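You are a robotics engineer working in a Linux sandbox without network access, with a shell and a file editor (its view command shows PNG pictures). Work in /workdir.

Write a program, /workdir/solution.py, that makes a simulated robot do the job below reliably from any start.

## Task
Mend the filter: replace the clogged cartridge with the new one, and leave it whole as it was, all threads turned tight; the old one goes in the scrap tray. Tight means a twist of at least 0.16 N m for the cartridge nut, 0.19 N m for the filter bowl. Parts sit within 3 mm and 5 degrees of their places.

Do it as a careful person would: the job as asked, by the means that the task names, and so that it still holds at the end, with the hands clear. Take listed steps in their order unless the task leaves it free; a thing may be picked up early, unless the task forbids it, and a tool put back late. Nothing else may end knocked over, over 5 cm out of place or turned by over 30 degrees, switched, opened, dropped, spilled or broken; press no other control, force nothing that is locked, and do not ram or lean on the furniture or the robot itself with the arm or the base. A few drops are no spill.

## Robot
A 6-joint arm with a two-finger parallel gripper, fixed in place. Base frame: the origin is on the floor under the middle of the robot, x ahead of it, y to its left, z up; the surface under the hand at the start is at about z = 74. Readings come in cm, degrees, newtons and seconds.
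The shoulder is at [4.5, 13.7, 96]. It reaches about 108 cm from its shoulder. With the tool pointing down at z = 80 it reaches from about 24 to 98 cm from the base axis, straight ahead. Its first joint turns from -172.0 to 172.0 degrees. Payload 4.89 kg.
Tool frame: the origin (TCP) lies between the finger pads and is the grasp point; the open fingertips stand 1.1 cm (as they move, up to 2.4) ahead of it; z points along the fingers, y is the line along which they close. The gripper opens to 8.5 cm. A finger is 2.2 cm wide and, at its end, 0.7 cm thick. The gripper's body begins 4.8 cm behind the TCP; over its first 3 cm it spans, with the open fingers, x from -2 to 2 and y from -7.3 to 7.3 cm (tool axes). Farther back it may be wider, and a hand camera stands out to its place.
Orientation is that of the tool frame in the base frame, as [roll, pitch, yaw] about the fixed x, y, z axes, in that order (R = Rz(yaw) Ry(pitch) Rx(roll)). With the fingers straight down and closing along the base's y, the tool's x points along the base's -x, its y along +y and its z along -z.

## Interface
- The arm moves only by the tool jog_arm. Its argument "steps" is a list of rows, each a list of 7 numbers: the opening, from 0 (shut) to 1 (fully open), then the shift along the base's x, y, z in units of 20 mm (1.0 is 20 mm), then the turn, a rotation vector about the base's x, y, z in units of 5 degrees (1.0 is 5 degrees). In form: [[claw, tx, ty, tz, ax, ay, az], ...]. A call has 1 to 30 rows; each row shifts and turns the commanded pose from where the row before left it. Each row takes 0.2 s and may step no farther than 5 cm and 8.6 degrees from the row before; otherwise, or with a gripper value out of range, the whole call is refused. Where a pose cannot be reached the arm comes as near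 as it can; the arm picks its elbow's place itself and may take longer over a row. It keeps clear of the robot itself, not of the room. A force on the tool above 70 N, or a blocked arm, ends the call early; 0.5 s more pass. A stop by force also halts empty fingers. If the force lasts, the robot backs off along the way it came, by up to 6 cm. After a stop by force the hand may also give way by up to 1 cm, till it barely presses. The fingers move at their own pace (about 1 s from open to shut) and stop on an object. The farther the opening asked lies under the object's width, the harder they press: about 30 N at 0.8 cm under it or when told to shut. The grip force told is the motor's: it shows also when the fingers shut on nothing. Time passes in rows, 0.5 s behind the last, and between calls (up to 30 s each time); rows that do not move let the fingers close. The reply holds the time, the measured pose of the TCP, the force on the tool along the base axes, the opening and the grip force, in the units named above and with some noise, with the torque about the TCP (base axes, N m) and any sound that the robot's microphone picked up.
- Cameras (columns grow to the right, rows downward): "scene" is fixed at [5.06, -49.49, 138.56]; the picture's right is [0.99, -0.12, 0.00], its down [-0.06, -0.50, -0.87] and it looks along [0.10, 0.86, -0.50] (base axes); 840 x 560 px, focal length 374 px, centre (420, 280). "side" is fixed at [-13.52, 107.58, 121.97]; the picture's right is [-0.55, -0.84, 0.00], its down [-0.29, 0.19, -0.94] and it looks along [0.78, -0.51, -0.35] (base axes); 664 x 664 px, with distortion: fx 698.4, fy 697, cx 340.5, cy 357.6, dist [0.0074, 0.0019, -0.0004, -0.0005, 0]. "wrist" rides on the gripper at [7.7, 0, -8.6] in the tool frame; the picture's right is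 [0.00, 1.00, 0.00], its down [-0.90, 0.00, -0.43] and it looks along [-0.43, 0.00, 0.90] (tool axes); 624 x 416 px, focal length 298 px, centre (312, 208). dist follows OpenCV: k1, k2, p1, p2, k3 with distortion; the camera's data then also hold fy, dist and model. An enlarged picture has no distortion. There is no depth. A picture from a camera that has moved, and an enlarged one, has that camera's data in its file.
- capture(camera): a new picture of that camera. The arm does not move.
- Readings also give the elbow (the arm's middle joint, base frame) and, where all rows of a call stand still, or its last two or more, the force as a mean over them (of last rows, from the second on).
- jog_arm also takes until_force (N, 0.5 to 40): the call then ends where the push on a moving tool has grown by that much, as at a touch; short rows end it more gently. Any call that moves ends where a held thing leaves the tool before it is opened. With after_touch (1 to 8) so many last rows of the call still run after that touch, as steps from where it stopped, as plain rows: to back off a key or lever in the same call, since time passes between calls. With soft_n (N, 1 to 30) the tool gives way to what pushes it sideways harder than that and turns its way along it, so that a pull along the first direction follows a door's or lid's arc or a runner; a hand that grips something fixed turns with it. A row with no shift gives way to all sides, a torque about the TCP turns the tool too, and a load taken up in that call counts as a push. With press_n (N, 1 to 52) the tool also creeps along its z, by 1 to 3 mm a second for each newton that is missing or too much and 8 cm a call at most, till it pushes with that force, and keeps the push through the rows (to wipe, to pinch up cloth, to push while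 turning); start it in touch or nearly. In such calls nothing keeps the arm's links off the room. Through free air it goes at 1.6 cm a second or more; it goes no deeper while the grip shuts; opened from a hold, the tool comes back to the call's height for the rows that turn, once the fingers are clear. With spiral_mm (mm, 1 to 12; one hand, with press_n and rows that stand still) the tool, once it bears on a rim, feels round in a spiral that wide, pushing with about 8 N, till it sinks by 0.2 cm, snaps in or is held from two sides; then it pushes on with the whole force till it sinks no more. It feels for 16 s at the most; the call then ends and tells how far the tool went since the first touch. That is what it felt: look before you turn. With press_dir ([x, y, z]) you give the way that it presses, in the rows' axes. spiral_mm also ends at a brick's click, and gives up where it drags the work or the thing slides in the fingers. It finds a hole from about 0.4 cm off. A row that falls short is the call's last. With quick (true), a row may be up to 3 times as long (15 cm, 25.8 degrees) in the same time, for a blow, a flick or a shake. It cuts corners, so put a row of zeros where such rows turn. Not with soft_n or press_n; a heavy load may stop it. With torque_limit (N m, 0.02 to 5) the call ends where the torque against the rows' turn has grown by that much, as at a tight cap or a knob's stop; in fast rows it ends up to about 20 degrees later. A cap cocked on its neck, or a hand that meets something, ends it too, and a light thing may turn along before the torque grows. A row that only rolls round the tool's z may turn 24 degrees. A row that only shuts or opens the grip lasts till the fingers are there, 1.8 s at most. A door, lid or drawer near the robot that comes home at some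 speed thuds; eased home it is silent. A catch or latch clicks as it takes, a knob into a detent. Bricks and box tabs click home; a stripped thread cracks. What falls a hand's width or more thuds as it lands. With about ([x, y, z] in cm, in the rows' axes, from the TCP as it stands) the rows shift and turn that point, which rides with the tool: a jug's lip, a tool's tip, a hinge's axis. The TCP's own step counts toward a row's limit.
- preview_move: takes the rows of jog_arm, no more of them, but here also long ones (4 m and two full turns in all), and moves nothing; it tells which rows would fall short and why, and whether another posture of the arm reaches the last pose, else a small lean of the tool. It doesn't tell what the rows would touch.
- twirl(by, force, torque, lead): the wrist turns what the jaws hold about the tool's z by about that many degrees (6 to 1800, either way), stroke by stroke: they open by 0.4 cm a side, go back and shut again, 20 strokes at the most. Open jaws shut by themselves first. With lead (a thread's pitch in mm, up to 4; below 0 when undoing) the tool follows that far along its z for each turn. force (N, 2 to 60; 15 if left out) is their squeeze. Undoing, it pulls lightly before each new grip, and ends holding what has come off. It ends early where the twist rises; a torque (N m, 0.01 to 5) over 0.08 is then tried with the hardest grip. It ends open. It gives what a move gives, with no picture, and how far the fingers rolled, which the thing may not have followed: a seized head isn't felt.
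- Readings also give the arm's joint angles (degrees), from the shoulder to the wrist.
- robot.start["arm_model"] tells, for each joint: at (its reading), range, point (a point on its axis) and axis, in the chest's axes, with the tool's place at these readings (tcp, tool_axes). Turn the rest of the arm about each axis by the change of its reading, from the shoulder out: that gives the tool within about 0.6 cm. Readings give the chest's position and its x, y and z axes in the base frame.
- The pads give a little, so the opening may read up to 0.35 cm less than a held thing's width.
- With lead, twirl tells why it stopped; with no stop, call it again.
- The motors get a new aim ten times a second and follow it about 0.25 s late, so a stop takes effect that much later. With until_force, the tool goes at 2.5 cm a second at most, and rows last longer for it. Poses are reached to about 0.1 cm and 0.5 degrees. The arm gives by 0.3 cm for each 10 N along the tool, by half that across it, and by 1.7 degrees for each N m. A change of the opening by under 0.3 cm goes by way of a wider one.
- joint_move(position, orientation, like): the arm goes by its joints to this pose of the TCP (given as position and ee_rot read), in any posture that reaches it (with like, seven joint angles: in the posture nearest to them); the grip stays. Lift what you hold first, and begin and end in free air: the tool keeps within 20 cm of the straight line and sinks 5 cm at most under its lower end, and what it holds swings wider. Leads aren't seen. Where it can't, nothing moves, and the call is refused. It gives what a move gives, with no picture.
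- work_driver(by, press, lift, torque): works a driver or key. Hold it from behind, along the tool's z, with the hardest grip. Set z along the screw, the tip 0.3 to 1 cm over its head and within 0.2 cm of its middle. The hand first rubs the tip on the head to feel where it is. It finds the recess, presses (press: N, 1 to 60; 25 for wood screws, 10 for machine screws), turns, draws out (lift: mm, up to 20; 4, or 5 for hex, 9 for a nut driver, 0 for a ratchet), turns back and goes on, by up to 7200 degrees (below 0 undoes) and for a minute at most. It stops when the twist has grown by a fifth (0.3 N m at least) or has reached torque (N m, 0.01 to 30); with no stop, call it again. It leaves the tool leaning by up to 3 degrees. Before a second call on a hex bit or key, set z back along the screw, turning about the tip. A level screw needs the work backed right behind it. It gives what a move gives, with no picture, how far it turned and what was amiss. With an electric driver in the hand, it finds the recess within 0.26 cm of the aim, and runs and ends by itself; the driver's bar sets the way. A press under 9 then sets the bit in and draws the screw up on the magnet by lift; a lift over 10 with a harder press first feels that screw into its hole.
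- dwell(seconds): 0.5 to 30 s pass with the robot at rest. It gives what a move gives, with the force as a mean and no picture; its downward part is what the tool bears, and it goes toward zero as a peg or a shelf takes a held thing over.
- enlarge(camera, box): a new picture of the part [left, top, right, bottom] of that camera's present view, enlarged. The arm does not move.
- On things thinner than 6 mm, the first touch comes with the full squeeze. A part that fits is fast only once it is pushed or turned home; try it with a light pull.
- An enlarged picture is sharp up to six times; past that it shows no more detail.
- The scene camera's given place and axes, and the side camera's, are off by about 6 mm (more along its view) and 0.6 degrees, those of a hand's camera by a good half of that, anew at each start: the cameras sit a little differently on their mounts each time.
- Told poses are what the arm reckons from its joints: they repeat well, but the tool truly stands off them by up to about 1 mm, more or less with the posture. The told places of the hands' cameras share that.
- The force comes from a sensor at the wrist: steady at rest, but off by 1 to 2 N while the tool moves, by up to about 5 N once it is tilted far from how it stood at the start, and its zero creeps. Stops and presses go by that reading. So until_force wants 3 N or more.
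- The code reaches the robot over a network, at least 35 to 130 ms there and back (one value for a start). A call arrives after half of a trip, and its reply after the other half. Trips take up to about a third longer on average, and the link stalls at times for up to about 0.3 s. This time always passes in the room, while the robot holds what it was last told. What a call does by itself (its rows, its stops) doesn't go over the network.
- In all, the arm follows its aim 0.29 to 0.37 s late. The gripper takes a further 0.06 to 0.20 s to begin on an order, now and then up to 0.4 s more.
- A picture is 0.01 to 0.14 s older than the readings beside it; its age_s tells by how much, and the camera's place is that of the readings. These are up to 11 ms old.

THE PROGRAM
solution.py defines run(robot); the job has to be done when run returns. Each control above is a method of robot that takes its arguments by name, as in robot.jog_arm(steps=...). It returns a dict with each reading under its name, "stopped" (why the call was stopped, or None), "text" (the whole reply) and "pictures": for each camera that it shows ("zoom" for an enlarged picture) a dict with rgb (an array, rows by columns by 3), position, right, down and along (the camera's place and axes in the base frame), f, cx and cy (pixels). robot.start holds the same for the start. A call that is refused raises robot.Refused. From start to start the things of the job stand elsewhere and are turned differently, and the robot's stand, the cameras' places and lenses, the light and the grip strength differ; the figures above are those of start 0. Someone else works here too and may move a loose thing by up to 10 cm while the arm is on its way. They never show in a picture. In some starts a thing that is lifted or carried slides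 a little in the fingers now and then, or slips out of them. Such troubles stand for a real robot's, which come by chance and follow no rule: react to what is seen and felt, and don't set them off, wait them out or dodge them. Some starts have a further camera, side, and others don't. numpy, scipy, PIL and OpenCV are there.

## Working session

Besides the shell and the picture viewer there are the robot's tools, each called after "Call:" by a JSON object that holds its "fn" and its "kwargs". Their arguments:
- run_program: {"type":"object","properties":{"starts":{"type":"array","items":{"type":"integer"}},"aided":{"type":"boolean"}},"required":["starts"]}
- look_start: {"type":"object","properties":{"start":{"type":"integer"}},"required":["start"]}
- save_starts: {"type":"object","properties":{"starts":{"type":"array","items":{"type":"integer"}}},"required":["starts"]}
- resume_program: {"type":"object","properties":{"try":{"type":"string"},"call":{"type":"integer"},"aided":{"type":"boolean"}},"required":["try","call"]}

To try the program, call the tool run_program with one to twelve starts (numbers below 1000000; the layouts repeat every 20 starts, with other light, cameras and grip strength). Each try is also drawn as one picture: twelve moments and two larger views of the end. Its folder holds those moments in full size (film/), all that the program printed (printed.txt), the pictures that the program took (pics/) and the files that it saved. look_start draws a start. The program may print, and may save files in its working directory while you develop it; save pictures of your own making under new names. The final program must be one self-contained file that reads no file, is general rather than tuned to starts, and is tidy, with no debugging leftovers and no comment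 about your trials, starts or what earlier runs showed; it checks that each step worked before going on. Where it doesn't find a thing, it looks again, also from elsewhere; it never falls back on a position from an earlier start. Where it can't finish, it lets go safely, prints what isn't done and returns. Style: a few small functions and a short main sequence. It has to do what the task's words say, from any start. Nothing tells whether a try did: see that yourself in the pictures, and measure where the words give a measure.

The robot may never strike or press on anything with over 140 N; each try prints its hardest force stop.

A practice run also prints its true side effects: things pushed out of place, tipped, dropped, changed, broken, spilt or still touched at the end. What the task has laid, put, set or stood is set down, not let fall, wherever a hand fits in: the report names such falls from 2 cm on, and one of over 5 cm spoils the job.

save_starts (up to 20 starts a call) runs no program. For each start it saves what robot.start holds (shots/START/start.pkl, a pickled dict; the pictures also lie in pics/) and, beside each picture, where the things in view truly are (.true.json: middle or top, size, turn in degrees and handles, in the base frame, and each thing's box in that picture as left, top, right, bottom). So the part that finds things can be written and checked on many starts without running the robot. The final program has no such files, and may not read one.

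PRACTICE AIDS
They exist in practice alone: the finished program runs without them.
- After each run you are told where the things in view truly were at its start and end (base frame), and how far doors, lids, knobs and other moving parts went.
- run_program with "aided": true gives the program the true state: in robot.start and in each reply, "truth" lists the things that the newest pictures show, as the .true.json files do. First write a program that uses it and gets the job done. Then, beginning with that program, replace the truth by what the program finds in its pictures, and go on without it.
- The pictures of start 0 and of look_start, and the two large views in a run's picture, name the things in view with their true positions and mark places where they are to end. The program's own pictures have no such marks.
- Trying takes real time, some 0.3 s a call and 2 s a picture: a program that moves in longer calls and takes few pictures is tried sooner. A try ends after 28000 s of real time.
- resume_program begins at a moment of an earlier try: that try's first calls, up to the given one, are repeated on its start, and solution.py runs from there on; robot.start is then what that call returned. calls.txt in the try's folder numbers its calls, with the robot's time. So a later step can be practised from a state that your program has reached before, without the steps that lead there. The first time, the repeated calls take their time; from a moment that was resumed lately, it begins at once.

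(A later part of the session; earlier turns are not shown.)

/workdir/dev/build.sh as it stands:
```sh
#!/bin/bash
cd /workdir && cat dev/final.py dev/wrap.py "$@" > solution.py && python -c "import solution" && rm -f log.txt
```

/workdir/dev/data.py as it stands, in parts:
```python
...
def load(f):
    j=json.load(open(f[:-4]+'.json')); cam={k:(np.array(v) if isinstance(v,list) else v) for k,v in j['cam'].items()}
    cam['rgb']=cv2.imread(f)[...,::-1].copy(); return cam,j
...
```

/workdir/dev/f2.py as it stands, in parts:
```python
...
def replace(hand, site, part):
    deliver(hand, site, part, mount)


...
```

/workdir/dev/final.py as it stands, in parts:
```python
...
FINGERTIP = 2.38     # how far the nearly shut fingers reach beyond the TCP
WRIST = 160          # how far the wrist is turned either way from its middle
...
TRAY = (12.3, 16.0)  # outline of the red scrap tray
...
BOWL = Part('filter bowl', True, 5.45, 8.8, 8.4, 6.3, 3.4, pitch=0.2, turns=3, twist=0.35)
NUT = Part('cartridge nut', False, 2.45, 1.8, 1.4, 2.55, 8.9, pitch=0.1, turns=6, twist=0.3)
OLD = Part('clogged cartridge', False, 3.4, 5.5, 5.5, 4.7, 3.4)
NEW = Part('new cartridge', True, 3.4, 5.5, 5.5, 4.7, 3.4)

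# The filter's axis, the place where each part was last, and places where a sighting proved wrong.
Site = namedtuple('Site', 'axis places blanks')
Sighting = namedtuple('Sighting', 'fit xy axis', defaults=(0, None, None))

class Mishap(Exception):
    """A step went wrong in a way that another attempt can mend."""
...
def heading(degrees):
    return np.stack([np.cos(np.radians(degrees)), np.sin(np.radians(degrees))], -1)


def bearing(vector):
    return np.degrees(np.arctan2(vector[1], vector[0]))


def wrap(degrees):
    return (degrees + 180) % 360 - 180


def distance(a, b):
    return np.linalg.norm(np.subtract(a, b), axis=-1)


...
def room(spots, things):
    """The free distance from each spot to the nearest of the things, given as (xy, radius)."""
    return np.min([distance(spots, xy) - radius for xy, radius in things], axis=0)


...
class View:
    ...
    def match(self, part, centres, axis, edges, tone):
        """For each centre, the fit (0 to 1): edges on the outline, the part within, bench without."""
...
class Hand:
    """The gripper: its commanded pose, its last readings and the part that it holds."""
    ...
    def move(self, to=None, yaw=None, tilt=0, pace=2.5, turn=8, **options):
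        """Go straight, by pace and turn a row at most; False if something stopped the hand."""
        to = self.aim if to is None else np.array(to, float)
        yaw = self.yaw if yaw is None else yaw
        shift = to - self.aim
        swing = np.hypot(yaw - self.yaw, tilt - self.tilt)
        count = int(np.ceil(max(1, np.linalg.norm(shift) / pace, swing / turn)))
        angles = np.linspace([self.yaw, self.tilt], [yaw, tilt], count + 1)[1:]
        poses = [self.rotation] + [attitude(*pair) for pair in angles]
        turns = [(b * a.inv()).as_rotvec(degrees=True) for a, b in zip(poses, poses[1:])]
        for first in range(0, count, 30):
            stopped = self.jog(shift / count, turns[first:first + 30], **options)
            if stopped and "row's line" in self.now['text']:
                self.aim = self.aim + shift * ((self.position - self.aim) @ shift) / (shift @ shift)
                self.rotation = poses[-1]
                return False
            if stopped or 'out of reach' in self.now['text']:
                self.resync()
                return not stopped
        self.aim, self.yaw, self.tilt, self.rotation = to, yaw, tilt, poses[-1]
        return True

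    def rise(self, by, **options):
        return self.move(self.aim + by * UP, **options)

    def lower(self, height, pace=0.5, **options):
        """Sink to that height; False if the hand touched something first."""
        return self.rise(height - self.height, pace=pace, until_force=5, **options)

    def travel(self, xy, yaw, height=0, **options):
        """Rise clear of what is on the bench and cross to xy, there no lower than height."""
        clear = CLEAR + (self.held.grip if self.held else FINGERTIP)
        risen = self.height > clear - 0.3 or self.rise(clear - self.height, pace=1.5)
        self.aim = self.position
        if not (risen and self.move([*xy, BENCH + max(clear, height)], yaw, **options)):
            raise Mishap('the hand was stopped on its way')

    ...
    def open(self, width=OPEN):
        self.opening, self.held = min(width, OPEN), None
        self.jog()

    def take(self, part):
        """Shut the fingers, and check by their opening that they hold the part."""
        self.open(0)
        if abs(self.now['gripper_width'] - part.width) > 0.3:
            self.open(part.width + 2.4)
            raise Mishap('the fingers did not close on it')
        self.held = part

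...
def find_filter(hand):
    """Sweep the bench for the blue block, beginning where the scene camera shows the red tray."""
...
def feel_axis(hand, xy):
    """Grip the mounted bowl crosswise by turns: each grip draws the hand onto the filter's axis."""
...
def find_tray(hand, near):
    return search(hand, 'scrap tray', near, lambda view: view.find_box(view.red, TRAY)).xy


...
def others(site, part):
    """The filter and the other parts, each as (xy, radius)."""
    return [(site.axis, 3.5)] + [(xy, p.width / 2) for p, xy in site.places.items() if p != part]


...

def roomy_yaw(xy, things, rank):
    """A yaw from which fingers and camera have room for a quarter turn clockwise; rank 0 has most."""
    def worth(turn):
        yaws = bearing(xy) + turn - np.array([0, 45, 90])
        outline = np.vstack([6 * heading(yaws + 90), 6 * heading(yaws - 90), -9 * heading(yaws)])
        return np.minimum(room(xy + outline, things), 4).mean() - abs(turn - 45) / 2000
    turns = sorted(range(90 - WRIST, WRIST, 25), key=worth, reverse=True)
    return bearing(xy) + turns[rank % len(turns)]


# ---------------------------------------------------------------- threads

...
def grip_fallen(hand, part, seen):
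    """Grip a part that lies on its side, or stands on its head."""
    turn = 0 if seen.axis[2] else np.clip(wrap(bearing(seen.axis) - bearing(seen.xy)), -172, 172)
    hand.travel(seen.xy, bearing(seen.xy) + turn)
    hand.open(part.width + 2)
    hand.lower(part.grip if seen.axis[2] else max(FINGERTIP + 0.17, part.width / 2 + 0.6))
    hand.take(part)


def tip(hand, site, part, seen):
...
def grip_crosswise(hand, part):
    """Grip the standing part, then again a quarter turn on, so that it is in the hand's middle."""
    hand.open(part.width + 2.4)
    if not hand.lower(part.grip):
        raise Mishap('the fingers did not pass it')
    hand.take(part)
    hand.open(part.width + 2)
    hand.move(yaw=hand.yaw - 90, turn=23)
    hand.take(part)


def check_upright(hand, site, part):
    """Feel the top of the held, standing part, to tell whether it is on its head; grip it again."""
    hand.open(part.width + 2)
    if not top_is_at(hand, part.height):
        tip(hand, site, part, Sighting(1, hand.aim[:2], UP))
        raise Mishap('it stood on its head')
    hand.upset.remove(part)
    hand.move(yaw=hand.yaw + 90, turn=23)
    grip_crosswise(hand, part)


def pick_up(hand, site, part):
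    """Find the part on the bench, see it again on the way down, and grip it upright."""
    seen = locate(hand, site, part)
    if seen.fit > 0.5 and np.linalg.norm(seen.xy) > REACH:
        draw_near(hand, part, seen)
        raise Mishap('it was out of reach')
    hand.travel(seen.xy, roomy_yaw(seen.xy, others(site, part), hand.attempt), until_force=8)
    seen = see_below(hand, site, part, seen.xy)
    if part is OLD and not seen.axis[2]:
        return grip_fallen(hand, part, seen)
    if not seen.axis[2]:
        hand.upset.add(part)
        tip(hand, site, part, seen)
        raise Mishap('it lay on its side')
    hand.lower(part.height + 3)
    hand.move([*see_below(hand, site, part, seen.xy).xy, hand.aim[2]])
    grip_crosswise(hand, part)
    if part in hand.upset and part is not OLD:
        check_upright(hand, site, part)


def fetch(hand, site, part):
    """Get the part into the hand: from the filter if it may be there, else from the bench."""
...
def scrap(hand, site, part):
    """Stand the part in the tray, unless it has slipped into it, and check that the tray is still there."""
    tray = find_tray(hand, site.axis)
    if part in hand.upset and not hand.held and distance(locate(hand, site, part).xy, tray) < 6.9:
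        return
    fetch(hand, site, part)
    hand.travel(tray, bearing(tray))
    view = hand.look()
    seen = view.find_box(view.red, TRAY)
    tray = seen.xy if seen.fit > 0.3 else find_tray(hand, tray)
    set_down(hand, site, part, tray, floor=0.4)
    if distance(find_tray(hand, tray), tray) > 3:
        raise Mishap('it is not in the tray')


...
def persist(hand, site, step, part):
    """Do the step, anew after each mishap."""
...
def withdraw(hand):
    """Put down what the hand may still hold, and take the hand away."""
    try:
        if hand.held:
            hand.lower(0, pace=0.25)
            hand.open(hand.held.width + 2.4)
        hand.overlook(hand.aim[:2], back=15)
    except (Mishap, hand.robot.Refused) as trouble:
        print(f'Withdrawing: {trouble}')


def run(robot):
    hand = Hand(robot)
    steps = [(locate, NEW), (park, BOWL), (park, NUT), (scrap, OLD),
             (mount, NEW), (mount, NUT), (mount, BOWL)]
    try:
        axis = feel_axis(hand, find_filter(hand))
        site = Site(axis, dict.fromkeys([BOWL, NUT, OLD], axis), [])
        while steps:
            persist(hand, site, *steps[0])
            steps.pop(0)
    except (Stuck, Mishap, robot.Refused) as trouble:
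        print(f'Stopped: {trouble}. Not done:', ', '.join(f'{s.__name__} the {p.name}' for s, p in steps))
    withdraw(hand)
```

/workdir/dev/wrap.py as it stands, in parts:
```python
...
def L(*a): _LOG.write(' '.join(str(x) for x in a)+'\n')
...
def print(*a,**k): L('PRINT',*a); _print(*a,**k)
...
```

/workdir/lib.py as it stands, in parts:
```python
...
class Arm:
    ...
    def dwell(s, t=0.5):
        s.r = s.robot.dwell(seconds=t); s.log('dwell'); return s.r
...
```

```bash
cd /workdir && python - <<'E'
import glob,json,numpy as np
last=None
for f in sorted(glob.glob('runs/033_start267/v_*.json')):
    d=json.load(open(f)); t=d['truth'].get('scrap tray')
    if t:
        c=np.round(t['centre'],1).tolist()
        if c!=last: print(f.split('/')[-1],c,t.get('turn'), 'nut',np.round(d['truth']['cartridge nut']['centre'],1).tolist()); last=c
E
awk '$1>=200 && $1<=275' runs/033_start267/log.txt | grep -v "overlook<search\|PIC\|HOOK before\|find_part" | cut -c1-165 | head -70
```

```text
v_003_find_block_.json [52.3, 62.2, 75.7] None nut [62.9, 41.7, 83.8]
v_180_search_cnut.json [65.4, 61.2, 75.7] None nut [60.8, 52.8, 74.9]
v_211_search_cnut.json [60.6, 60.1, 75.7] None nut [56.4, 50.6, 74.9]
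v_233_search_cnut.json [63.1, 61.5, 75.7] None nut [56.6, 50.5, 74.9]
201 cnut lower<pick_up<fetch t402.1 p[61.04, 52.99, 78.86] r[180.0, -0.1, 176.3] F[-0.2, 0.0, 0.9] Tz0.0 w8.51 g0
203 cnut pick_up<fetch<park t403.9 p[60.85, 52.71, 78.85] r[180.0, -0.1, 176.3] F[-0.2, 0.2, 0.0] Tz-0.01 w8.51 g0
204 cnut open<grip_crosswise<pick_up t405.4 p[60.85, 52.71, 78.85] r[180.0, -0.1, 176.3] F[-0.19, 0.46, 0.42] Tz-0.02 w4.92 g0
205 cnut lower<grip_crosswise<pick_up t407.1 p[60.83, 52.7, 76.52] r[180.0, -0.1, 176.3] F[-0.7, -0.1, 0.4] Tz-0.02 w4.92 g0
206 cnut open<take<grip_crosswise t412.2 p[60.86, 52.66, 76.83] r[179.8, 0.0, 176.4] F[-1.29, 0.33, 5.09] Tz0.04 w0.32 g25
207 cnut open<take<grip_crosswise t414.1 p[60.84, 52.64, 76.85] r[179.9, 0.0, 176.3] F[-1.19, 0.07, 0.2] Tz-0.02 w4.83 g0
210 cnut open<look<search t422.0 p[54.55, 18.31, 105.91] r[-179.9, 0.1, -161.2] F[-0.5, 0.37, 0.1] Tz-0.02 w8.51 g0
214 cnut travel<pick_up<fetch t437.7 p[56.86, 50.32, 89.82] r[-180.0, -0.1, -108.2] F[-0.1, -0.1, 0.4] Tz-0.01 w8.51 g0
216 cnut lower<pick_up<fetch t443.5 p[56.85, 50.34, 78.83] r[-180.0, -0.1, -108.2] F[-0.5, -0.3, 0.4] Tz0.0 w8.51 g0
218 cnut pick_up<fetch<park t445.0 p[56.59, 50.54, 78.85] r[-180.0, -0.1, -108.2] F[0.0, 0.0, 0.3] Tz-0.01 w8.51 g0
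219 cnut open<grip_crosswise<pick_up t446.5 p[56.6, 50.54, 78.84] r[-180.0, -0.1, -108.2] F[0.05, -0.31, 0.59] Tz0.0 w4.83 g0
220 cnut lower<grip_crosswise<pick_up t448.2 p[56.59, 50.49, 76.49] r[-180.0, -0.1, -108.2] F[-0.7, -0.3, 0.5] Tz-0.01 w4.83 g0
221 cnut open<take<grip_crosswise t449.7 p[56.59, 50.5, 76.5] r[-180.0, -0.1, -108.2] F[-0.56, -0.45, 0.48] Tz-0.01 w2.48 g30
222 cnut open<grip_crosswise<pick_up t451.0 p[56.59, 50.5, 76.5] r[-180.0, -0.1, -108.2] F[-0.33, -0.6, 0.31] Tz-0.01 w4.49 g0
223 cnut grip_crosswise<pick_up<fetch t452.5 p[56.57, 50.5, 76.5] r[-180.0, -0.1, 161.7] F[-0.1, 0.5, 0.9] Tz-0.01 w4.49 g0
224 cnut open<take<grip_crosswise t454.0 p[56.57, 50.51, 76.51] r[-180.0, -0.1, 161.6] F[0.12, -0.09, 0.45] Tz-0.02 w2.48 g30
225 cnut open<check_upright<pick_up t455.3 p[56.57, 50.51, 76.51] r[-180.0, -0.1, 161.6] F[0.2, -0.15, 0.15] Tz-0.02 w4.49 g0
226 cnut top_is_at<check_upright<pick_up t456.4 p[56.58, 50.5, 80.69] r[-180.0, 0.0, 161.6] F[-0.2, -0.6, 0.4] Tz-0.04 w4.49 g0
227 cnut open<top_is_at<check_upright t457.7 p[56.58, 50.51, 80.69] r[-180.0, 0.0, 161.6] F[-0.32, -0.57, 0.2] Tz-0.03 w1.89 g0
228 cnut lower<top_is_at<check_upright t463.0 p[56.62, 50.53, 77.82] r[-180.0, -0.1, 161.6] F[-0.3, -0.2, 0.3] Tz0.0 w1.89 g0 stopped in row 23: the force on the too
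229 cnut top_is_at<check_upright<pick_up t463.9 p[56.6, 50.51, 79.27] r[-180.0, 0.0, 161.6] F[-0.9, -0.2, 0.3] Tz-0.04 w1.89 g0
232 cnut open<look<search t471.6 p[54.6, 18.29, 106.06] r[179.8, 0.2, -161.3] F[-0.53, -0.24, 0.3] Tz-0.01 w8.51 g0
234 cnut travel<grip_fallen<tip t475.6 p[56.57, 50.5, 89.79] r[179.9, 0.0, -138.2] F[0.1, -0.4, 0.2] Tz-0.01 w8.51 g0
235 cnut open<grip_fallen<tip t477.1 p[56.57, 50.49, 89.79] r[179.9, 0.0, -138.2] F[-0.41, -0.59, 0.46] Tz-0.01 w4.53 g0
236 cnut lower<grip_fallen<tip t483.2 p[56.57, 50.49, 76.57] r[179.9, 0.0, -138.2] F[-0.4, 0.4, -0.1] Tz0.01 w4.53 g0
237 cnut open<take<grip_fallen t484.6 p[56.58, 50.48, 76.58] r[179.8, 0.0, -138.2] F[-0.8, 0.47, 0.37] Tz0.01 w2.48 g30
238 cnut travel<tip<check_upright t487.1 p[56.62, 50.41, 90.08] r[179.8, 0.0, -138.2] F[-1.0, 0.3, 0.3] Tz-0.02 w2.48 g30
239 cnut travel<tip<check_upright t490.4 p[63.33, 20.77, 90.06] r[179.9, 0.1, -161.9] F[-1.0, 0.5, -0.6] Tz-0.02 w2.48 g29
240 cnut lower<tip<check_upright t496.5 p[63.39, 20.85, 76.58] r[179.9, 0.0, -161.9] F[-1.1, 0.4, 0.7] Tz-0.01 w2.48 g30
241 cnut open<tip<check_upright t497.8 p[63.39, 20.85, 76.57] r[179.9, 0.1, -161.9] F[-1.03, 0.35, 1.17] Tz-0.01 w2.99 g0
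242 cnut tip<check_upright<pick_up t500.5 p[64.66, 21.24, 77.08] r[179.8, -50.0, -161.7] F[-0.2, -0.8, 1.8] Tz0.01 w2.99 g0
243 cnut lower<tip<check_upright t501.4 p[64.62, 21.23, 76.57] r[179.8, -50.1, -161.7] F[-0.1, -0.2, 2.7] Tz0.07 w2.99 g0
244 cnut open<take<tip t502.7 p[64.62, 21.23, 76.56] r[179.8, -50.1, -161.7] F[0.14, -0.13, 2.38] Tz0.07 w2.48 g30
245 cnut tip<check_upright<pick_up t503.8 p[64.65, 21.24, 79.49] r[179.8, -50.1, -161.7] F[0.0, -0.3, 2.1] Tz0.05 w2.48 g30
246 cnut tip<check_upright<pick_up t508.1 p[64.65, 21.26, 79.53] r[179.8, 39.8, -161.9] F[-0.3, 0.4, -1.4] Tz-0.17 w2.48 g30
247 cnut lower<tip<check_upright t514.2 p[64.62, 21.27, 76.55] r[179.9, 39.9, -161.9] F[-1.4, 0.6, 0.8] Tz-0.21 w2.48 g29 stopped in row 27: the force on the tool ch
248 cnut open<tip<check_upright t515.9 p[64.61, 21.27, 76.54] r[179.9, 39.8, -161.9] F[-1.08, 0.69, -0.09] Tz-0.18 w8.51 g0
249 cnut tip<check_upright<pick_up t517.4 p[64.67, 21.29, 86.56] r[179.9, 39.8, -161.9] F[-1.0, 0.4, -1.3] Tz-0.21 w8.51 g0
255 cnut travel<pick_up<fetch t538.5 p[67.29, 21.81, 89.94] r[179.9, -0.1, -57.1] F[-1.7, -0.5, -0.1] Tz-0.02 w8.51 g0
259 cnut travel<grip_fallen<tip t548.4 p[66.35, 21.77, 89.89] r[-179.8, 0.0, -165.0] F[-0.5, 0.2, 0.5] Tz-0.01 w8.51 g0
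260 cnut open<grip_fallen<tip t549.9 p[66.35, 21.77, 89.89] r[-179.8, 0.0, -165.0] F[-0.14, 0.09, 0.42] Tz-0.02 w4.53 g0
261 cnut lower<grip_fallen<tip t556.0 p[66.3, 21.82, 76.62] r[-179.8, 0.0, -165.0] F[-0.3, -0.4, 0.9] Tz-0.03 w4.53 g0
262 cnut open<take<grip_fallen t557.5 p[66.3, 21.82, 76.64] r[-179.8, 0.0, -165.0] F[-0.46, -0.41, 1.15] Tz-0.03 w2.39 g30
263 cnut travel<tip<pick_up t560.0 p[66.3, 21.79, 90.1] r[179.9, -0.3, -165.0] F[-1.4, 0.3, -0.3] Tz-0.03 w2.39 g30
264 cnut travel<tip<pick_up t563.2 p[37.32, 30.74, 90.02] r[-180.0, -0.1, -140.6] F[0.0, 0.0, -0.1] Tz-0.01 w2.39 g30
265 cnut lower<tip<pick_up t569.6 p[37.32, 30.79, 76.62] r[-179.9, 0.0, -140.4] F[-0.3, 0.4, 0.7] Tz-0.02 w2.39 g30 stopped in row 27: the force on the tool changed 
266 cnut open<tip<pick_up t570.9 p[37.31, 30.8, 76.62] r[-179.9, 0.0, -140.4] F[-0.34, 0.26, 0.85] Tz-0.02 w2.92 g0
267 cnut tip<pick_up<fetch t573.6 p[38.53, 31.88, 77.09] r[-179.9, -49.9, -140.4] F[0.1, 0.1, 1.2] Tz0.07 w2.92 g0
268 cnut lower<tip<pick_up t574.5 p[38.64, 31.85, 76.71] r[-179.9, -49.9, -140.4] F[-0.8, 0.3, 1.6] Tz0.17 w2.92 g0
269 cnut open<take<tip t575.8 p[38.64, 31.85, 76.71] r[-179.9, -49.9, -140.4] F[-0.7, 0.32, 1.91] Tz0.13 w2.39 g30
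270 cnut tip<pick_up<fetch t576.9 p[38.62, 31.84, 79.57] r[-179.9, -49.9, -140.4] F[-0.2, 0.2, 1.4] Tz0.1 w2.39 g30
271 cnut tip<pick_up<fetch t581.3 p[38.6, 31.89, 79.65] r[180.0, 39.9, -140.5] F[-1.0, -1.0, -0.9] Tz-0.13 w2.39 g30
272 cnut lower<tip<pick_up t587.4 p[38.6, 31.85, 76.68] r[179.9, 39.9, -140.6] F[-0.4, -0.2, 0.0] Tz-0.13 w2.39 g30 stopped in row 28: the force on the tool changed 
273 cnut open<tip<pick_up t589.1 p[38.61, 31.86, 76.67] r[179.9, 39.9, -140.6] F[-0.46, -0.25, -0.37] Tz-0.13 w8.51 g0
274 cnut tip<pick_up<fetch t590.6 p[38.56, 31.9, 86.63] r[179.9, 39.9, -140.6] F[-0.2, 0.4, -1.7] Tz-0.18 w8.51 g0
```

```bash
cd /workdir && python - <<'E'
import glob,re,collections,numpy as np
W={'cnut':2.45,'newc':3.4,'cloggedc':3.4,'filterbowl':5.45}
d=collections.defaultdict(list)
for f in glob.glob('runs/02[4-9]_*/log.txt')+glob.glob('runs/03*/log.txt'):
    for l in open(f):
        m=re.match(r'(\d+) (\w+) open<take<(\w+) .* w([\d.]+) g(\d+)',l)
        if m and int(m[5])>10 and abs(float(m[4])-W[m[2]])<0.45: d[m[2],m[3]].append((round(float(m[4])-W[m[2]],2),f.split('/')[1],m[1]))
for k,v in sorted(d.items()):
    a=np.array([x[0] for x in v]); v.sort()
    print(k,len(a),'min',a.min(),'p1/50/99',np.percentile(a,[1,50,99]).round(2),'top',v[-4:])
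E
cat dev/farput.py
```

```text
('cloggedc', 'grip_crosswise') 4 min -0.11 p1/50/99 [-0.11 -0.09 -0.07] top [(-0.11, '027_start240', '194'), (-0.11, '027_start240', '197'), (-0.07, '027_start245', '182'), (-0.07, '027_start245', '185')]
('cloggedc', 'grip_fallen') 4 min -0.16 p1/50/99 [-0.16 -0.11 -0.07] top [(-0.16, '031_start311', '180'), (-0.11, '028_start260', '195'), (-0.11, '032_start325', '195'), (-0.07, '030_start302', '213')]
('cloggedc', 'grip_mounted') 106 min -0.14 p1/50/99 [-0.14 -0.08  0.01] top [(0.0, '031_start312', '166'), (0.0, '033_start268', '190'), (0.01, '030_start308', '162'), (0.01, '032_start332', '160')]
('cnut', 'draw_near') 4 min -0.02 p1/50/99 [-0.02  0.    0.04] top [(-0.02, '033_start266', '251'), (-0.02, '033_start266', '355'), (0.03, '029_start261', '187'), (0.04, '029_start262', '192')]
('cnut', 'grip_crosswise') 361 min -0.06 p1/50/99 [-0.06  0.02  0.27] top [(0.28, '027_start249', '204'), (0.31, '028_start253', '337'), (0.32, '028_start244', '214'), (0.32, '028_start259', '328')]
('cnut', 'grip_fallen') 27 min -0.06 p1/50/99 [-0.06 -0.02  0.25] top [(0.03, '033_start275', '312'), (0.05, '028_start259', '303'), (0.21, '026_start205', '224'), (0.27, '028_start253', '367')]
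('cnut', 'grip_mounted') 1463 min -0.06 p1/50/99 [-0.06  0.03  0.05] top [(0.05, '032_start334', '250'), (0.05, '032_start334', '269'), (0.05, '032_start334', '85'), (0.05, '032_start334', '94')]
('cnut', 'tip') 26 min -0.06 p1/50/99 [-0.06 -0.04  0.04] top [(-0.01, '028_start253', '374'), (0.03, '033_start267', '244'), (0.03, '033_start275', '319'), (0.05, '028_start259', '310')]
('filterbowl', 'draw_near') 1 min 0.08 p1/50/99 [0.08 0.08 0.08] top [(0.08, '029_start278', '125')]
('filterbowl', 'feel_axis') 456 min -0.03 p1/50/99 [-0.03  0.07  0.13] top [(0.13, '032_start324', '16'), (0.13, '032_start324', '24'), (0.13, '032_start334', '16'), (0.13, '032_start334', '24')]
('filterbowl', 'grip_crosswise') 306 min -0.07 p1/50/99 [-0.05  0.07  0.13] top [(0.13, '028_start259', '459'), (0.13, '031_start312', '298'), (0.13, '032_start324', '283'), (0.13, '033_start276', '358')]
('filterbowl', 'grip_fallen') 13 min -0.05 p1/50/99 [-0.05  0.07  0.17] top [(0.12, '027_start245', '337'), (0.12, '027_start246', '122'), (0.13, '028_start257', '341'), (0.18, '027_start246', '149')]
('filterbowl', 'grip_mounted') 864 min -0.06 p1/50/99 [-0.05  0.07  0.13] top [(0.13, '032_start334', '55'), (0.13, '033_start276', '376'), (0.13, '033_start276', '38'), (0.13, '033_start276', '402')]
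('filterbowl', 'tip') 13 min 0.1 p1/50/99 [0.1  0.12 0.16] top [(0.12, '027_start246', '211'), (0.13, '028_start257', '349'), (0.15, '027_start250', '313'), (0.16, '027_start246', '157')]
('newc', 'draw_near') 3 min -0.12 p1/50/99 [-0.12 -0.12 -0.09] top [(-0.12, '029_start264', '64'), (-0.12, '029_start274', '64'), (-0.09, '029_start272', '64')]
('newc', 'grip_crosswise') 274 min -0.14 p1/50/99 [-0.14 -0.05  0.01] top [(0.01, '031_start316', '184'), (0.01, '033_start270', '214'), (0.01, '033_start273', '255'), (0.01, '033_start273', '258')]
('newc', 'grip_fallen') 8 min -0.13 p1/50/99 [-0.13 -0.06 -0.04] top [(-0.05, '024_start207', '201'), (-0.05, '028_start259', '199'), (-0.05, '033_start268', '263'), (-0.04, '033_start275', '205')]
('newc', 'tip') 8 min -0.13 p1/50/99 [-0.13 -0.12 -0.11] top [(-0.12, '028_start259', '207'), (-0.12, '033_start252', '207'), (-0.12, '033_start275', '213'), (-0.11, '024_start207', '209')]

import random as _random
def _run(robot):
    hand=Hand(robot); rnd=_random.Random(str(robot.start['pictures']['scene']['position']))
    axis=feel_axis(hand,find_filter(hand)); site=Site(axis,dict.fromkeys([BOWL,NUT,OLD],axis),[])
    part=rnd.choice([NEW,NEW,BOWL,NUT])
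    if part is not NEW:
        persist(hand,site,locate,NEW); persist(hand,site,park,BOWL)
    if part is NUT: persist(hand,site,park,NUT)
    xy=locate(hand,site,part).xy; way=bearing(xy)
    if part is not NEW or np.linalg.norm(xy)<75: way=bearing(axis)-rnd.uniform(16,24)
    persist(hand,site,pick_up,part); set_down(hand,site,part,80*heading(way))
    to=rnd.uniform(97,105)*heading(way); L('HOOK to',part.name,to,np.linalg.norm(to))
    hand.open(); hand.move(tilt=35); hand.lower(part.grip,tilt=35); hand.take(part); hand.move([*to,hand.aim[2]+0.5],tilt=35,until_force=8); hand.lower(FINGERTIP,pace=0.12,tilt=35); hand.open(); hand.rise(10,tilt=35)
    hand.move([*85*heading(way),hand.aim[2]+5]); site.places[part]=92*heading(way)
    persist(hand,site,pick_up,part); L('HOOK holding',hand.held); withdraw(hand)
```

```bash
cd /workdir && cp dev/final.py dev/final_v4.py && python - <<'E'
p='dev/final.py'
s=open(p).read()
def rep(a,b):
    global s
    assert s.count(a)==1,(s.count(a),a)
    s=s.replace(a,b)
rep("""# The filter's axis, the place where each part was last, and places where a sighting proved wrong.
Site = namedtuple('Site', 'axis places blanks')
""","""# places: where each part was last; blanks: where a sighting proved wrong; tries: where a grip was tried.
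Site = namedtuple('Site', 'axis tray places blanks tries')
""")
rep("""            if stopped and "row's line" in self.now['text']:
""","""            if stopped and swing < 3 and "row's line" in self.now['text']:
""")
rep("""    def take(self, part):
""","""    def take(self, part, excess=0.3):
""")
rep("""        if abs(self.now['gripper_width'] - part.width) > 0.3:
""","""        if not -0.3 < self.now['gripper_width'] - part.width < excess:
""")
a=s.index("def roomy_yaw"); b=s.index("# ---------------------------------------------------------------- threads")
s=s[:a]+'''def roomy_yaw(site, part, xy, turns, sweep):
    """The turn that leaves fingers and camera most room in their sweep; the next best on each new try."""
    things = others(site, part) + [(site.tray, np.mean(TRAY) / 2)]

    def worth(turn):
        yaws = bearing(xy) + turn + np.linspace(0, sweep, 3)
        outline = np.vstack([6 * heading(yaws + 90), 6 * heading(yaws - 90), -9 * heading(yaws)])
        return np.minimum(room(xy + outline, things), 4).mean() - abs(turn + sweep / 2) / 2000

    rank = sum(distance(xy, tried) < 1.5 for tried in site.tries)
    return bearing(xy) + sorted(turns, key=worth, reverse=True)[rank % len(turns)]


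'''+s[b:]
rep("""    hand.lower(part.grip if seen.axis[2] else max(FINGERTIP + 0.17, part.width / 2 + 0.6))
    hand.take(part)

""","""    lying = max(FINGERTIP + 0.17, min(part.width, part.height) / 2 + 0.6)
    hand.lower(part.grip if seen.axis[2] else lying)
    hand.take(part)


def grip_either_way(hand, site, part, seen):
    \"\"\"Grip a lying part across or end to end, whichever has more room.\"\"\"
    turns = wrap(bearing(seen.axis) - bearing(seen.xy) + np.arange(0, 360, 90))
    way = np.r_[heading(roomy_yaw(site, part, seen.xy, turns, sweep=0)), 0]
    site.tries.append(seen.xy)
    if abs(way @ seen.axis) < 0.5:
        part = part._replace(width=part.height, height=part.width)
    grip_fallen(hand, part, seen._replace(axis=way))

""")
rep("""    hand.take(part)
    hand.open(part.width + 2)
    hand.move(yaw=hand.yaw - 90, turn=23)
    hand.take(part)
""","""    hand.take(part, excess=0.2)
    hand.open(part.width + 2)
    if not hand.move(yaw=hand.yaw - 90, turn=5, torque_limit=0.3):
        raise Mishap('the hand had no room to turn')
    hand.take(part)
""")
rep("""    hand.move(yaw=hand.yaw + 90, turn=23)
    grip_crosswise(hand, part)
""","""    hand.move(yaw=hand.yaw + 90)
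    grip_crosswise(hand, part)
""")
rep("""    hand.travel(seen.xy, roomy_yaw(seen.xy, others(site, part), hand.attempt), until_force=8)
""","""    yaw = roomy_yaw(site, part, seen.xy, range(90 - WRIST, WRIST, 25), sweep=-90)
    hand.travel(seen.xy, yaw, until_force=8)
""")
rep("""        return grip_fallen(hand, part, seen)
""","""        return grip_either_way(hand, site, part, seen)
    site.tries.append(seen.xy)
""")
rep("""    hand.open(part.width + 2.4)
    hand.travel(xy, hand.yaw)
""","""    hand.open(hand.held.width + 2.4)
    hand.travel(xy, hand.yaw)
""")
rep("""    tray = find_tray(hand, site.axis)
""","""    tray = find_tray(hand, site.tray)
""")
rep("""        site = Site(axis, dict.fromkeys([BOWL, NUT, OLD], axis), [])
""","""        site = Site(axis, find_tray(hand, axis), dict.fromkeys([BOWL, NUT, OLD], axis), [], [])
""")
open(p,'w').write(s)
E
sed -n '/^def pick_up/,/^def fetch/p;/^def scrap/,/^def mount/p' dev/final.py; grep -h "scrap\|find_tray" -A1 runs/032_start323/log.txt | grep "find_box\|find_tray" | cut -c1-140
```

```text
def pick_up(hand, site, part):
    """Find the part on the bench, see it again on the way down, and grip it upright."""
    seen = locate(hand, site, part)
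    if seen.fit > 0.5 and np.linalg.norm(seen.xy) > REACH:
        draw_near(hand, part, seen)
        raise Mishap('it was out of reach')
    yaw = roomy_yaw(site, part, seen.xy, range(90 - WRIST, WRIST, 25), sweep=-90)
    hand.travel(seen.xy, yaw, until_force=8)
    seen = see_below(hand, site, part, seen.xy)
    if part is OLD and not seen.axis[2]:
        return grip_either_way(hand, site, part, seen)
    site.tries.append(seen.xy)
    if not seen.axis[2]:
        hand.upset.add(part)
        tip(hand, site, part, seen)
        raise Mishap('it lay on its side')
    hand.lower(part.height + 3)
    hand.move([*see_below(hand, site, part, seen.xy).xy, hand.aim[2]])
    grip_crosswise(hand, part)
    if part in hand.upset and part is not OLD:
        check_upright(hand, site, part)


def fetch(hand, site, part):
def scrap(hand, site, part):
    """Stand the part in the tray, unless it has slipped into it, and check that the tray is still there."""
    tray = find_tray(hand, site.tray)
    if part in hand.upset and not hand.held and distance(locate(hand, site, part).xy, tray) < 6.9:
        return
    fetch(hand, site, part)
    hand.travel(tray, bearing(tray))
    view = hand.look()
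    seen = view.find_box(view.red, TRAY)
    tray = seen.xy if seen.fit > 0.3 else find_tray(hand, tray)
    set_down(hand, site, part, tray, floor=0.4)
    if distance(find_tray(hand, tray), tray) > 3:
        raise Mishap('it is not in the tray')


def mount(hand, site, part):
156 cloggedc look<search<find_tray PIC
   = find_box [0.99, [55.92, 66.4], None] cpu0.0
   = find_box [0.85, [56.16, 66.2], None] cpu0.0
175 cloggedc look<search<find_tray PIC
   = find_box [1.0, [56.13, 66.22], None] cpu0.0
```

```bash
cd /workdir && cat > dev/oldput.py <<'E'

import random as _random
def _run(robot):
    """Dev test: lay the old cartridge down in a tight place, then let the program scrap it."""
    hand=Hand(robot); rnd=_random.Random(str(robot.start['pictures']['scene']['position']))
    axis=feel_axis(hand,find_filter(hand))
    site=Site(axis,find_tray(hand,axis),dict.fromkeys([BOWL,NUT,OLD],axis),[],[])
    for st in [(locate,NEW),(park,BOWL),(park,NUT)]: persist(hand,site,*st)
    tray=find_tray(hand,site.tray); fetch(hand,site,OLD)
    kind=rnd.choice(['wall','wall','wall2','stand','between'])
    n,d=(-132,6.15) if kind=='wall' else (-42,8.0)
    if kind=='stand': n,d=rnd.choice([(-132,6.15),(-42,8.0)])
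    xy=tray+(d+rnd.uniform(2.2,3.0))*heading(n)+rnd.uniform(-2,2)*heading(n+90); yaw=n+90+(180 if n==-132 and rnd.random()<0 else 0)
    if kind=='between':
        xy=(site.places[BOWL]+axis)/2+rnd.uniform(-1,1); yaw=bearing(axis-site.places[BOWL])+rnd.choice([90,-90])
    yaw=bearing(xy)+wrap(yaw-bearing(xy)); L('HOOK',kind,xy,yaw)
    if kind=='stand':
        hand.travel(xy,yaw); hand.lower(3,pace=0.25); hand.open(4.0)
    else:
        xy=xy-2*heading(yaw)
        hand.travel(xy,yaw); hand.move(tilt=40,turn=5); hand.lower(3,pace=0.25,tilt=40); hand.open(4.2); hand.rise(10,tilt=40)
    hand.travel(xy,hand.yaw); hand.robot.dwell(seconds=3)
    site.places[OLD]=xy; hand.upset.add(OLD); L('HOOK laid')
    try: persist(hand,site,scrap,OLD)
    except Stuck as e: print('Stopped',e)
    withdraw(hand)
E
dev/build.sh dev/oldput.py
```

```text
(no output)
```

Call:
{"fn": "run_program", "kwargs": {"starts": [240,241,242,243,244,245,246,247,248,249,250,251], "aided": true}}

```text
start 240: the program ran to its end; ended at 421 s after 211 calls; force stops 0; side effects: none; picture: runs/034_start240/film.png
truly, at the start (base frame, cm): new cartridge middle [59.7, 44.3, 76.7], turned 164.0 degrees; cartridge nut middle [62.9, 55.9, 83.8], turned -45.0 degrees; filter bowl middle [62.9, 55.9, 81.8], turned -45.0 degrees; clogged cartridge middle [62.9, 55.9, 80.1], turned -45.0 degrees; scrap top [52.3, 76.4, 74.4], turned -42.0 degrees
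truly, at the end (base frame, cm): new cartridge middle [59.7, 44.3, 76.7], turned 164.0 degrees; cartridge nut middle [65.4, 33.6, 74.9], turned -134.0 degrees; filter bowl middle [50.3, 50.0, 78.4], turned 5.0 degrees; clogged cartridge middle [52.6, 76.7, 76.0], turned -125.0 degrees; scrap top [52.6, 76.6, 74.4], turned -43.0 degrees; scrap tray middle [52.6, 76.6, 75.7], turned -43.0 degrees

start 241: the program ran to its end; ended at 424 s after 213 calls; force stops 0; side effects: none; picture: runs/034_start241/film.png
truly, at the start (base frame, cm): new cartridge middle [79.4, 37.8, 76.7], turned 1.0 degrees; cartridge nut middle [62.9, 41.7, 83.8], turned -45.0 degrees; filter bowl middle [62.9, 41.7, 81.8], turned -45.0 degrees; clogged cartridge middle [62.9, 41.7, 80.1], turned -45.0 degrees; scrap top [52.3, 62.2, 74.4], turned -42.0 degrees; scrap tray middle [52.3, 62.2, 75.7], turned -42.0 degrees
truly, at the end (base frame, cm): new cartridge middle [79.4, 37.8, 76.7], turned 1.0 degrees; cartridge nut middle [46.2, 45.4, 74.9], turned -107.0 degrees; filter bowl middle [52.7, 32.9, 78.4], turned 6.0 degrees; clogged cartridge middle [52.6, 62.8, 76.0], turned -130.0 degrees; scrap top [52.5, 62.5, 74.4], turned -43.0 degrees; scrap tray middle [52.5, 62.5, 75.7], turned -43.0 degrees

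start 242: the program ran to its end; ended at 497 s after 232 calls; force stops 0; side effects: none; picture: runs/034_start242/film.png
truly, at the start (base frame, cm): new cartridge middle [89.3, 33.8, 76.7], turned 28.0 degrees; cartridge nut middle [70.0, 41.7, 83.8], turned -45.0 degrees; filter bowl middle [70.0, 41.7, 81.8], turned -45.0 degrees; clogged cartridge middle [70.0, 41.7, 80.1], turned -45.0 degrees; scrap top [59.4, 62.2, 74.4], turned -42.0 degrees
truly, at the end (base frame, cm): new cartridge middle [89.3, 33.8, 76.7], turned 28.0 degrees; cartridge nut middle [53.2, 45.8, 74.9], turned -107.0 degrees; filter bowl middle [58.9, 32.2, 78.4], turned 1.0 degrees; clogged cartridge middle [60.0, 62.7, 76.0], turned -135.0 degrees; scrap top [59.6, 62.5, 74.4], turned -43.0 degrees; scrap tray middle [59.6, 62.5, 75.7], turned -43.0 degrees

start 243: the program ran to its end; ended at 603 s after 285 calls; force stops 0; side effects: none; picture: runs/034_start243/film.png
truly, at the start (base frame, cm): new cartridge middle [69.4, 24.3, 76.7], turned -125.0 degrees; cartridge nut middle [66.5, 45.3, 83.8], turned -45.0 degrees; filter bowl middle [66.5, 45.3, 81.8], turned -45.0 degrees; clogged cartridge middle [66.5, 45.3, 80.1], turned -45.0 degrees; scrap top [55.9, 65.8, 74.4], turned -42.0 degrees
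truly, at the end (base frame, cm): new cartridge middle [69.4, 24.3, 76.7], turned -125.0 degrees; cartridge nut middle [49.7, 49.9, 74.9], turned -103.0 degrees; filter bowl middle [55.2, 37.3, 78.4], turned 3.0 degrees; clogged cartridge middle [55.9, 66.0, 76.0], turned -131.0 degrees; scrap top [55.9, 65.8, 74.4], turned -42.0 degrees; scrap tray middle [55.9, 65.8, 75.7], turned -42.0 degrees
clogged cartridge: it slipped out of the fingers
clogged cartridge, on the filter: the fingers did not close on it

start 244: the program ran to its end; ended at 501 s after 251 calls; force stops 0; side effects: none; picture: runs/034_start244/film.png
truly, at the start (base frame, cm): new cartridge middle [84.3, 40.1, 76.7], turned 127.0 degrees; cartridge nut middle [66.5, 45.3, 83.8], turned -45.0 degrees; filter bowl middle [66.5, 45.3, 81.8], turned -45.0 degrees; clogged cartridge middle [66.5, 45.3, 80.1], turned -45.0 degrees; scrap top [55.8, 65.8, 74.4], turned -42.0 degrees; scrap tray middle [55.8, 65.8, 75.7], turned -42.0 degrees
truly, at the end (base frame, cm): new cartridge middle [84.3, 40.1, 76.7], turned 127.0 degrees; cartridge nut middle [64.4, 27.7, 74.9], turned -143.0 degrees; filter bowl middle [55.4, 37.3, 78.4], turned 7.0 degrees; clogged cartridge middle [57.6, 66.6, 77.1], turned -32.0 degrees; scrap top [57.3, 66.4, 74.4], turned -43.0 degrees; scrap tray middle [57.3, 66.4, 75.7], turned -43.0 degrees
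clogged cartridge: the fingers did not pass it
clogged cartridge: the fingers did not pass it

start 245: the program ran to its end; ended at 524 s after 246 calls; force stops 0; side effects: none; picture: runs/034_start245/film.png
truly, at the start (base frame, cm): new cartridge middle [71.3, 35.8, 76.7], turned 94.0 degrees; cartridge nut middle [77.1, 41.7, 83.8], turned -45.0 degrees; filter bowl middle [77.1, 41.7, 81.8], turned -45.0 degrees; clogged cartridge middle [77.1, 41.7, 80.1], turned -45.0 degrees; scrap top [66.5, 62.2, 74.4], turned -42.0 degrees
truly, at the end (base frame, cm): new cartridge middle [71.3, 35.8, 76.7], turned 94.0 degrees; cartridge nut middle [73.8, 24.1, 74.9], turned -109.0 degrees; filter bowl middle [60.3, 41.0, 78.4], turned 8.0 degrees; clogged cartridge middle [67.0, 62.6, 76.0], turned -137.0 degrees; scrap top [66.8, 62.6, 74.4], turned -43.0 degrees; scrap tray middle [66.8, 62.6, 75.7], turned -43.0 degrees
clogged cartridge: it slipped out of the fingers

start 246: the program ran to its end; ended at 422 s after 210 calls; force stops 0; side effects: none; picture: runs/034_start246/film.png
truly, at the start (base frame, cm): new cartridge middle [78.2, 31.6, 76.7], turned 150.0 degrees; cartridge nut middle [70.0, 48.8, 83.8], turned -45.0 degrees; filter bowl middle [70.0, 48.8, 81.8], turned -45.0 degrees; clogged cartridge middle [70.0, 48.8, 80.1], turned -45.0 degrees; scrap top [59.4, 69.3, 74.4], turned -42.0 degrees
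truly, at the end (base frame, cm): new cartridge middle [78.2, 31.6, 76.7], turned 150.0 degrees; cartridge nut middle [53.0, 53.9, 74.9], turned -129.0 degrees; filter bowl middle [58.9, 40.5, 78.4], turned 7.0 degrees; clogged cartridge middle [59.7, 69.7, 76.0], turned -129.0 degrees; scrap top [59.6, 69.5, 74.4], turned -43.0 degrees; scrap tray middle [59.6, 69.5, 75.7], turned -43.0 degrees

start 247: the program ran to its end; ended at 471 s after 230 calls; force stops 0; side effects: none; picture: runs/034_start247/film.png
truly, at the start (base frame, cm): new cartridge middle [75.4, 30.4, 76.7], turned 71.0 degrees; cartridge nut middle [62.9, 41.7, 83.8], turned -45.0 degrees; filter bowl middle [62.9, 41.7, 81.8], turned -45.0 degrees; clogged cartridge middle [62.9, 41.7, 80.1], turned -45.0 degrees; scrap top [52.3, 62.2, 74.4], turned -42.0 degrees
truly, at the end (base frame, cm): new cartridge middle [75.4, 30.4, 76.7], turned 71.0 degrees; cartridge nut middle [45.8, 43.2, 74.9], turned -108.0 degrees; filter bowl middle [53.6, 31.1, 78.4], turned 2.0 degrees; clogged cartridge middle [52.7, 62.7, 76.0], turned -130.0 degrees; scrap top [52.3, 62.2, 74.4], turned -42.0 degrees; scrap tray middle [52.3, 62.2, 75.7], turned -42.0 degrees

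start 248: the program ran to its end; ended at 1579 s after 649 calls; force stops 0; side effects: vf old on the floor; vf scrap was pushed out of place; vf old was dropped, not set down; picture: runs/034_start248/film.png
truly, at the start (base frame, cm): new cartridge middle [50.4, 42.6, 76.7], turned 165.0 degrees; cartridge nut middle [62.9, 34.7, 83.8], turned -45.0 degrees; filter bowl middle [62.9, 34.7, 81.8], turned -45.0 degrees; clogged cartridge middle [62.9, 34.7, 80.1], turned -45.0 degrees; scrap top [52.3, 55.2, 74.4], turned -42.0 degrees
truly, at the end (base frame, cm): new cartridge middle [50.4, 42.6, 76.7], turned 165.0 degrees; cartridge nut middle [42.7, 34.0, 74.9], turned -108.0 degrees; filter bowl middle [53.2, 25.7, 78.4], turned 0.0 degrees; clogged cartridge middle [9.4, 67.8, 1.7], turned 42.0 degrees; scrap top [70.1, 32.3, 76.6], turned -127.0 degrees; scrap tray middle [70.6, 32.0, 77.8], turned -127.0 degrees
clogged cartridge: the fingers did not close on it
clogged cartridge: the fingers did not close on it
clogged cartridge: the fingers did not close on it
clogged cartridge: the fingers did not close on it
clogged cartridge: the fingers did not close on it
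clogged cartridge: the fingers did not close on it
clogged cartridge: cannot see the scrap tray
clogged cartridge: cannot see the scrap tray
clogged cartridge: cannot see the scrap tray
clogged cartridge: cannot see the scrap tray
clogged cartridge: cannot see the scrap tray
clogged cartridge: cannot see the scrap tray
clogged cartridge: cannot see the scrap tray
clogged cartridge: cannot see the scrap tray
Stopped too many mishaps with the clogged cartridge

start 249: the program ran to its end; ended at 461 s after 224 calls; force stops 0; side effects: none; picture: runs/034_start249/film.png
truly, at the start (base frame, cm): new cartridge middle [51.1, 36.7, 76.7], turned 43.0 degrees; cartridge nut middle [59.4, 45.3, 83.8], turned -45.0 degrees; filter bowl middle [59.4, 45.3, 81.8], turned -45.0 degrees; clogged cartridge middle [59.4, 45.3, 80.1], turned -45.0 degrees; scrap top [48.8, 65.8, 74.4], turned -42.0 degrees
truly, at the end (base frame, cm): new cartridge middle [51.1, 36.7, 76.7], turned 43.0 degrees; cartridge nut middle [59.0, 26.7, 74.9], turned -130.0 degrees; filter bowl middle [42.3, 47.4, 78.4], turned 14.0 degrees; clogged cartridge middle [48.8, 66.4, 76.0], turned -128.0 degrees; scrap top [48.7, 65.9, 74.4], turned -42.0 degrees; scrap tray middle [48.7, 65.9, 75.7], turned -42.0 degrees; leaflet middle [65.0, 80.1, 87.3], turned -36.0 degrees

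start 250: the program ran to its end; ended at 474 s after 233 calls; force stops 0; side effects: none; picture: runs/034_start250/film.png
truly, at the start (base frame, cm): new cartridge middle [48.7, 31.0, 76.7], turned 91.0 degrees; cartridge nut middle [55.9, 41.7, 83.8], turned -45.0 degrees; filter bowl middle [55.9, 41.7, 81.8], turned -45.0 degrees; clogged cartridge middle [55.9, 41.7, 80.1], turned -45.0 degrees; scrap top [45.3, 62.2, 74.4], turned -42.0 degrees; scrap tray middle [45.3, 62.2, 75.7], turned -42.0 degrees
truly, at the end (base frame, cm): new cartridge middle [48.7, 31.0, 76.7], turned 91.0 degrees; cartridge nut middle [57.2, 20.6, 74.9], turned -135.0 degrees; filter bowl middle [40.3, 38.8, 78.4], turned 11.0 degrees; clogged cartridge middle [45.3, 62.2, 76.1], turned -124.0 degrees; scrap top [45.7, 62.6, 74.4], turned -43.0 degrees; scrap tray middle [45.7, 62.6, 75.7], turned -43.0 degrees; leaflet middle [64.2, 74.1, 87.3], turned -39.0 degrees

start 251: the program ran to its end; ended at 405 s after 211 calls; force stops 0; side effects: none; picture: runs/034_start251/film.png
truly, at the start (base frame, cm): new cartridge middle [54.7, 49.1, 76.7], turned -136.0 degrees; cartridge nut middle [66.5, 52.3, 83.8], turned -45.0 degrees; filter bowl middle [66.5, 52.3, 81.8], turned -45.0 degrees; clogged cartridge middle [66.5, 52.3, 80.1], turned -45.0 degrees; scrap top [55.9, 72.8, 74.4], turned -42.0 degrees
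truly, at the end (base frame, cm): new cartridge middle [54.7, 49.1, 76.7], turned -136.0 degrees; cartridge nut middle [46.9, 59.2, 74.9], turned -104.0 degrees; filter bowl middle [60.9, 38.6, 78.4], turned -4.0 degrees; clogged cartridge middle [56.3, 73.3, 76.0], turned -126.0 degrees; scrap top [56.1, 73.1, 74.4], turned -43.0 degrees; scrap tray middle [56.1, 73.1, 75.7], turned -43.0 degrees
```

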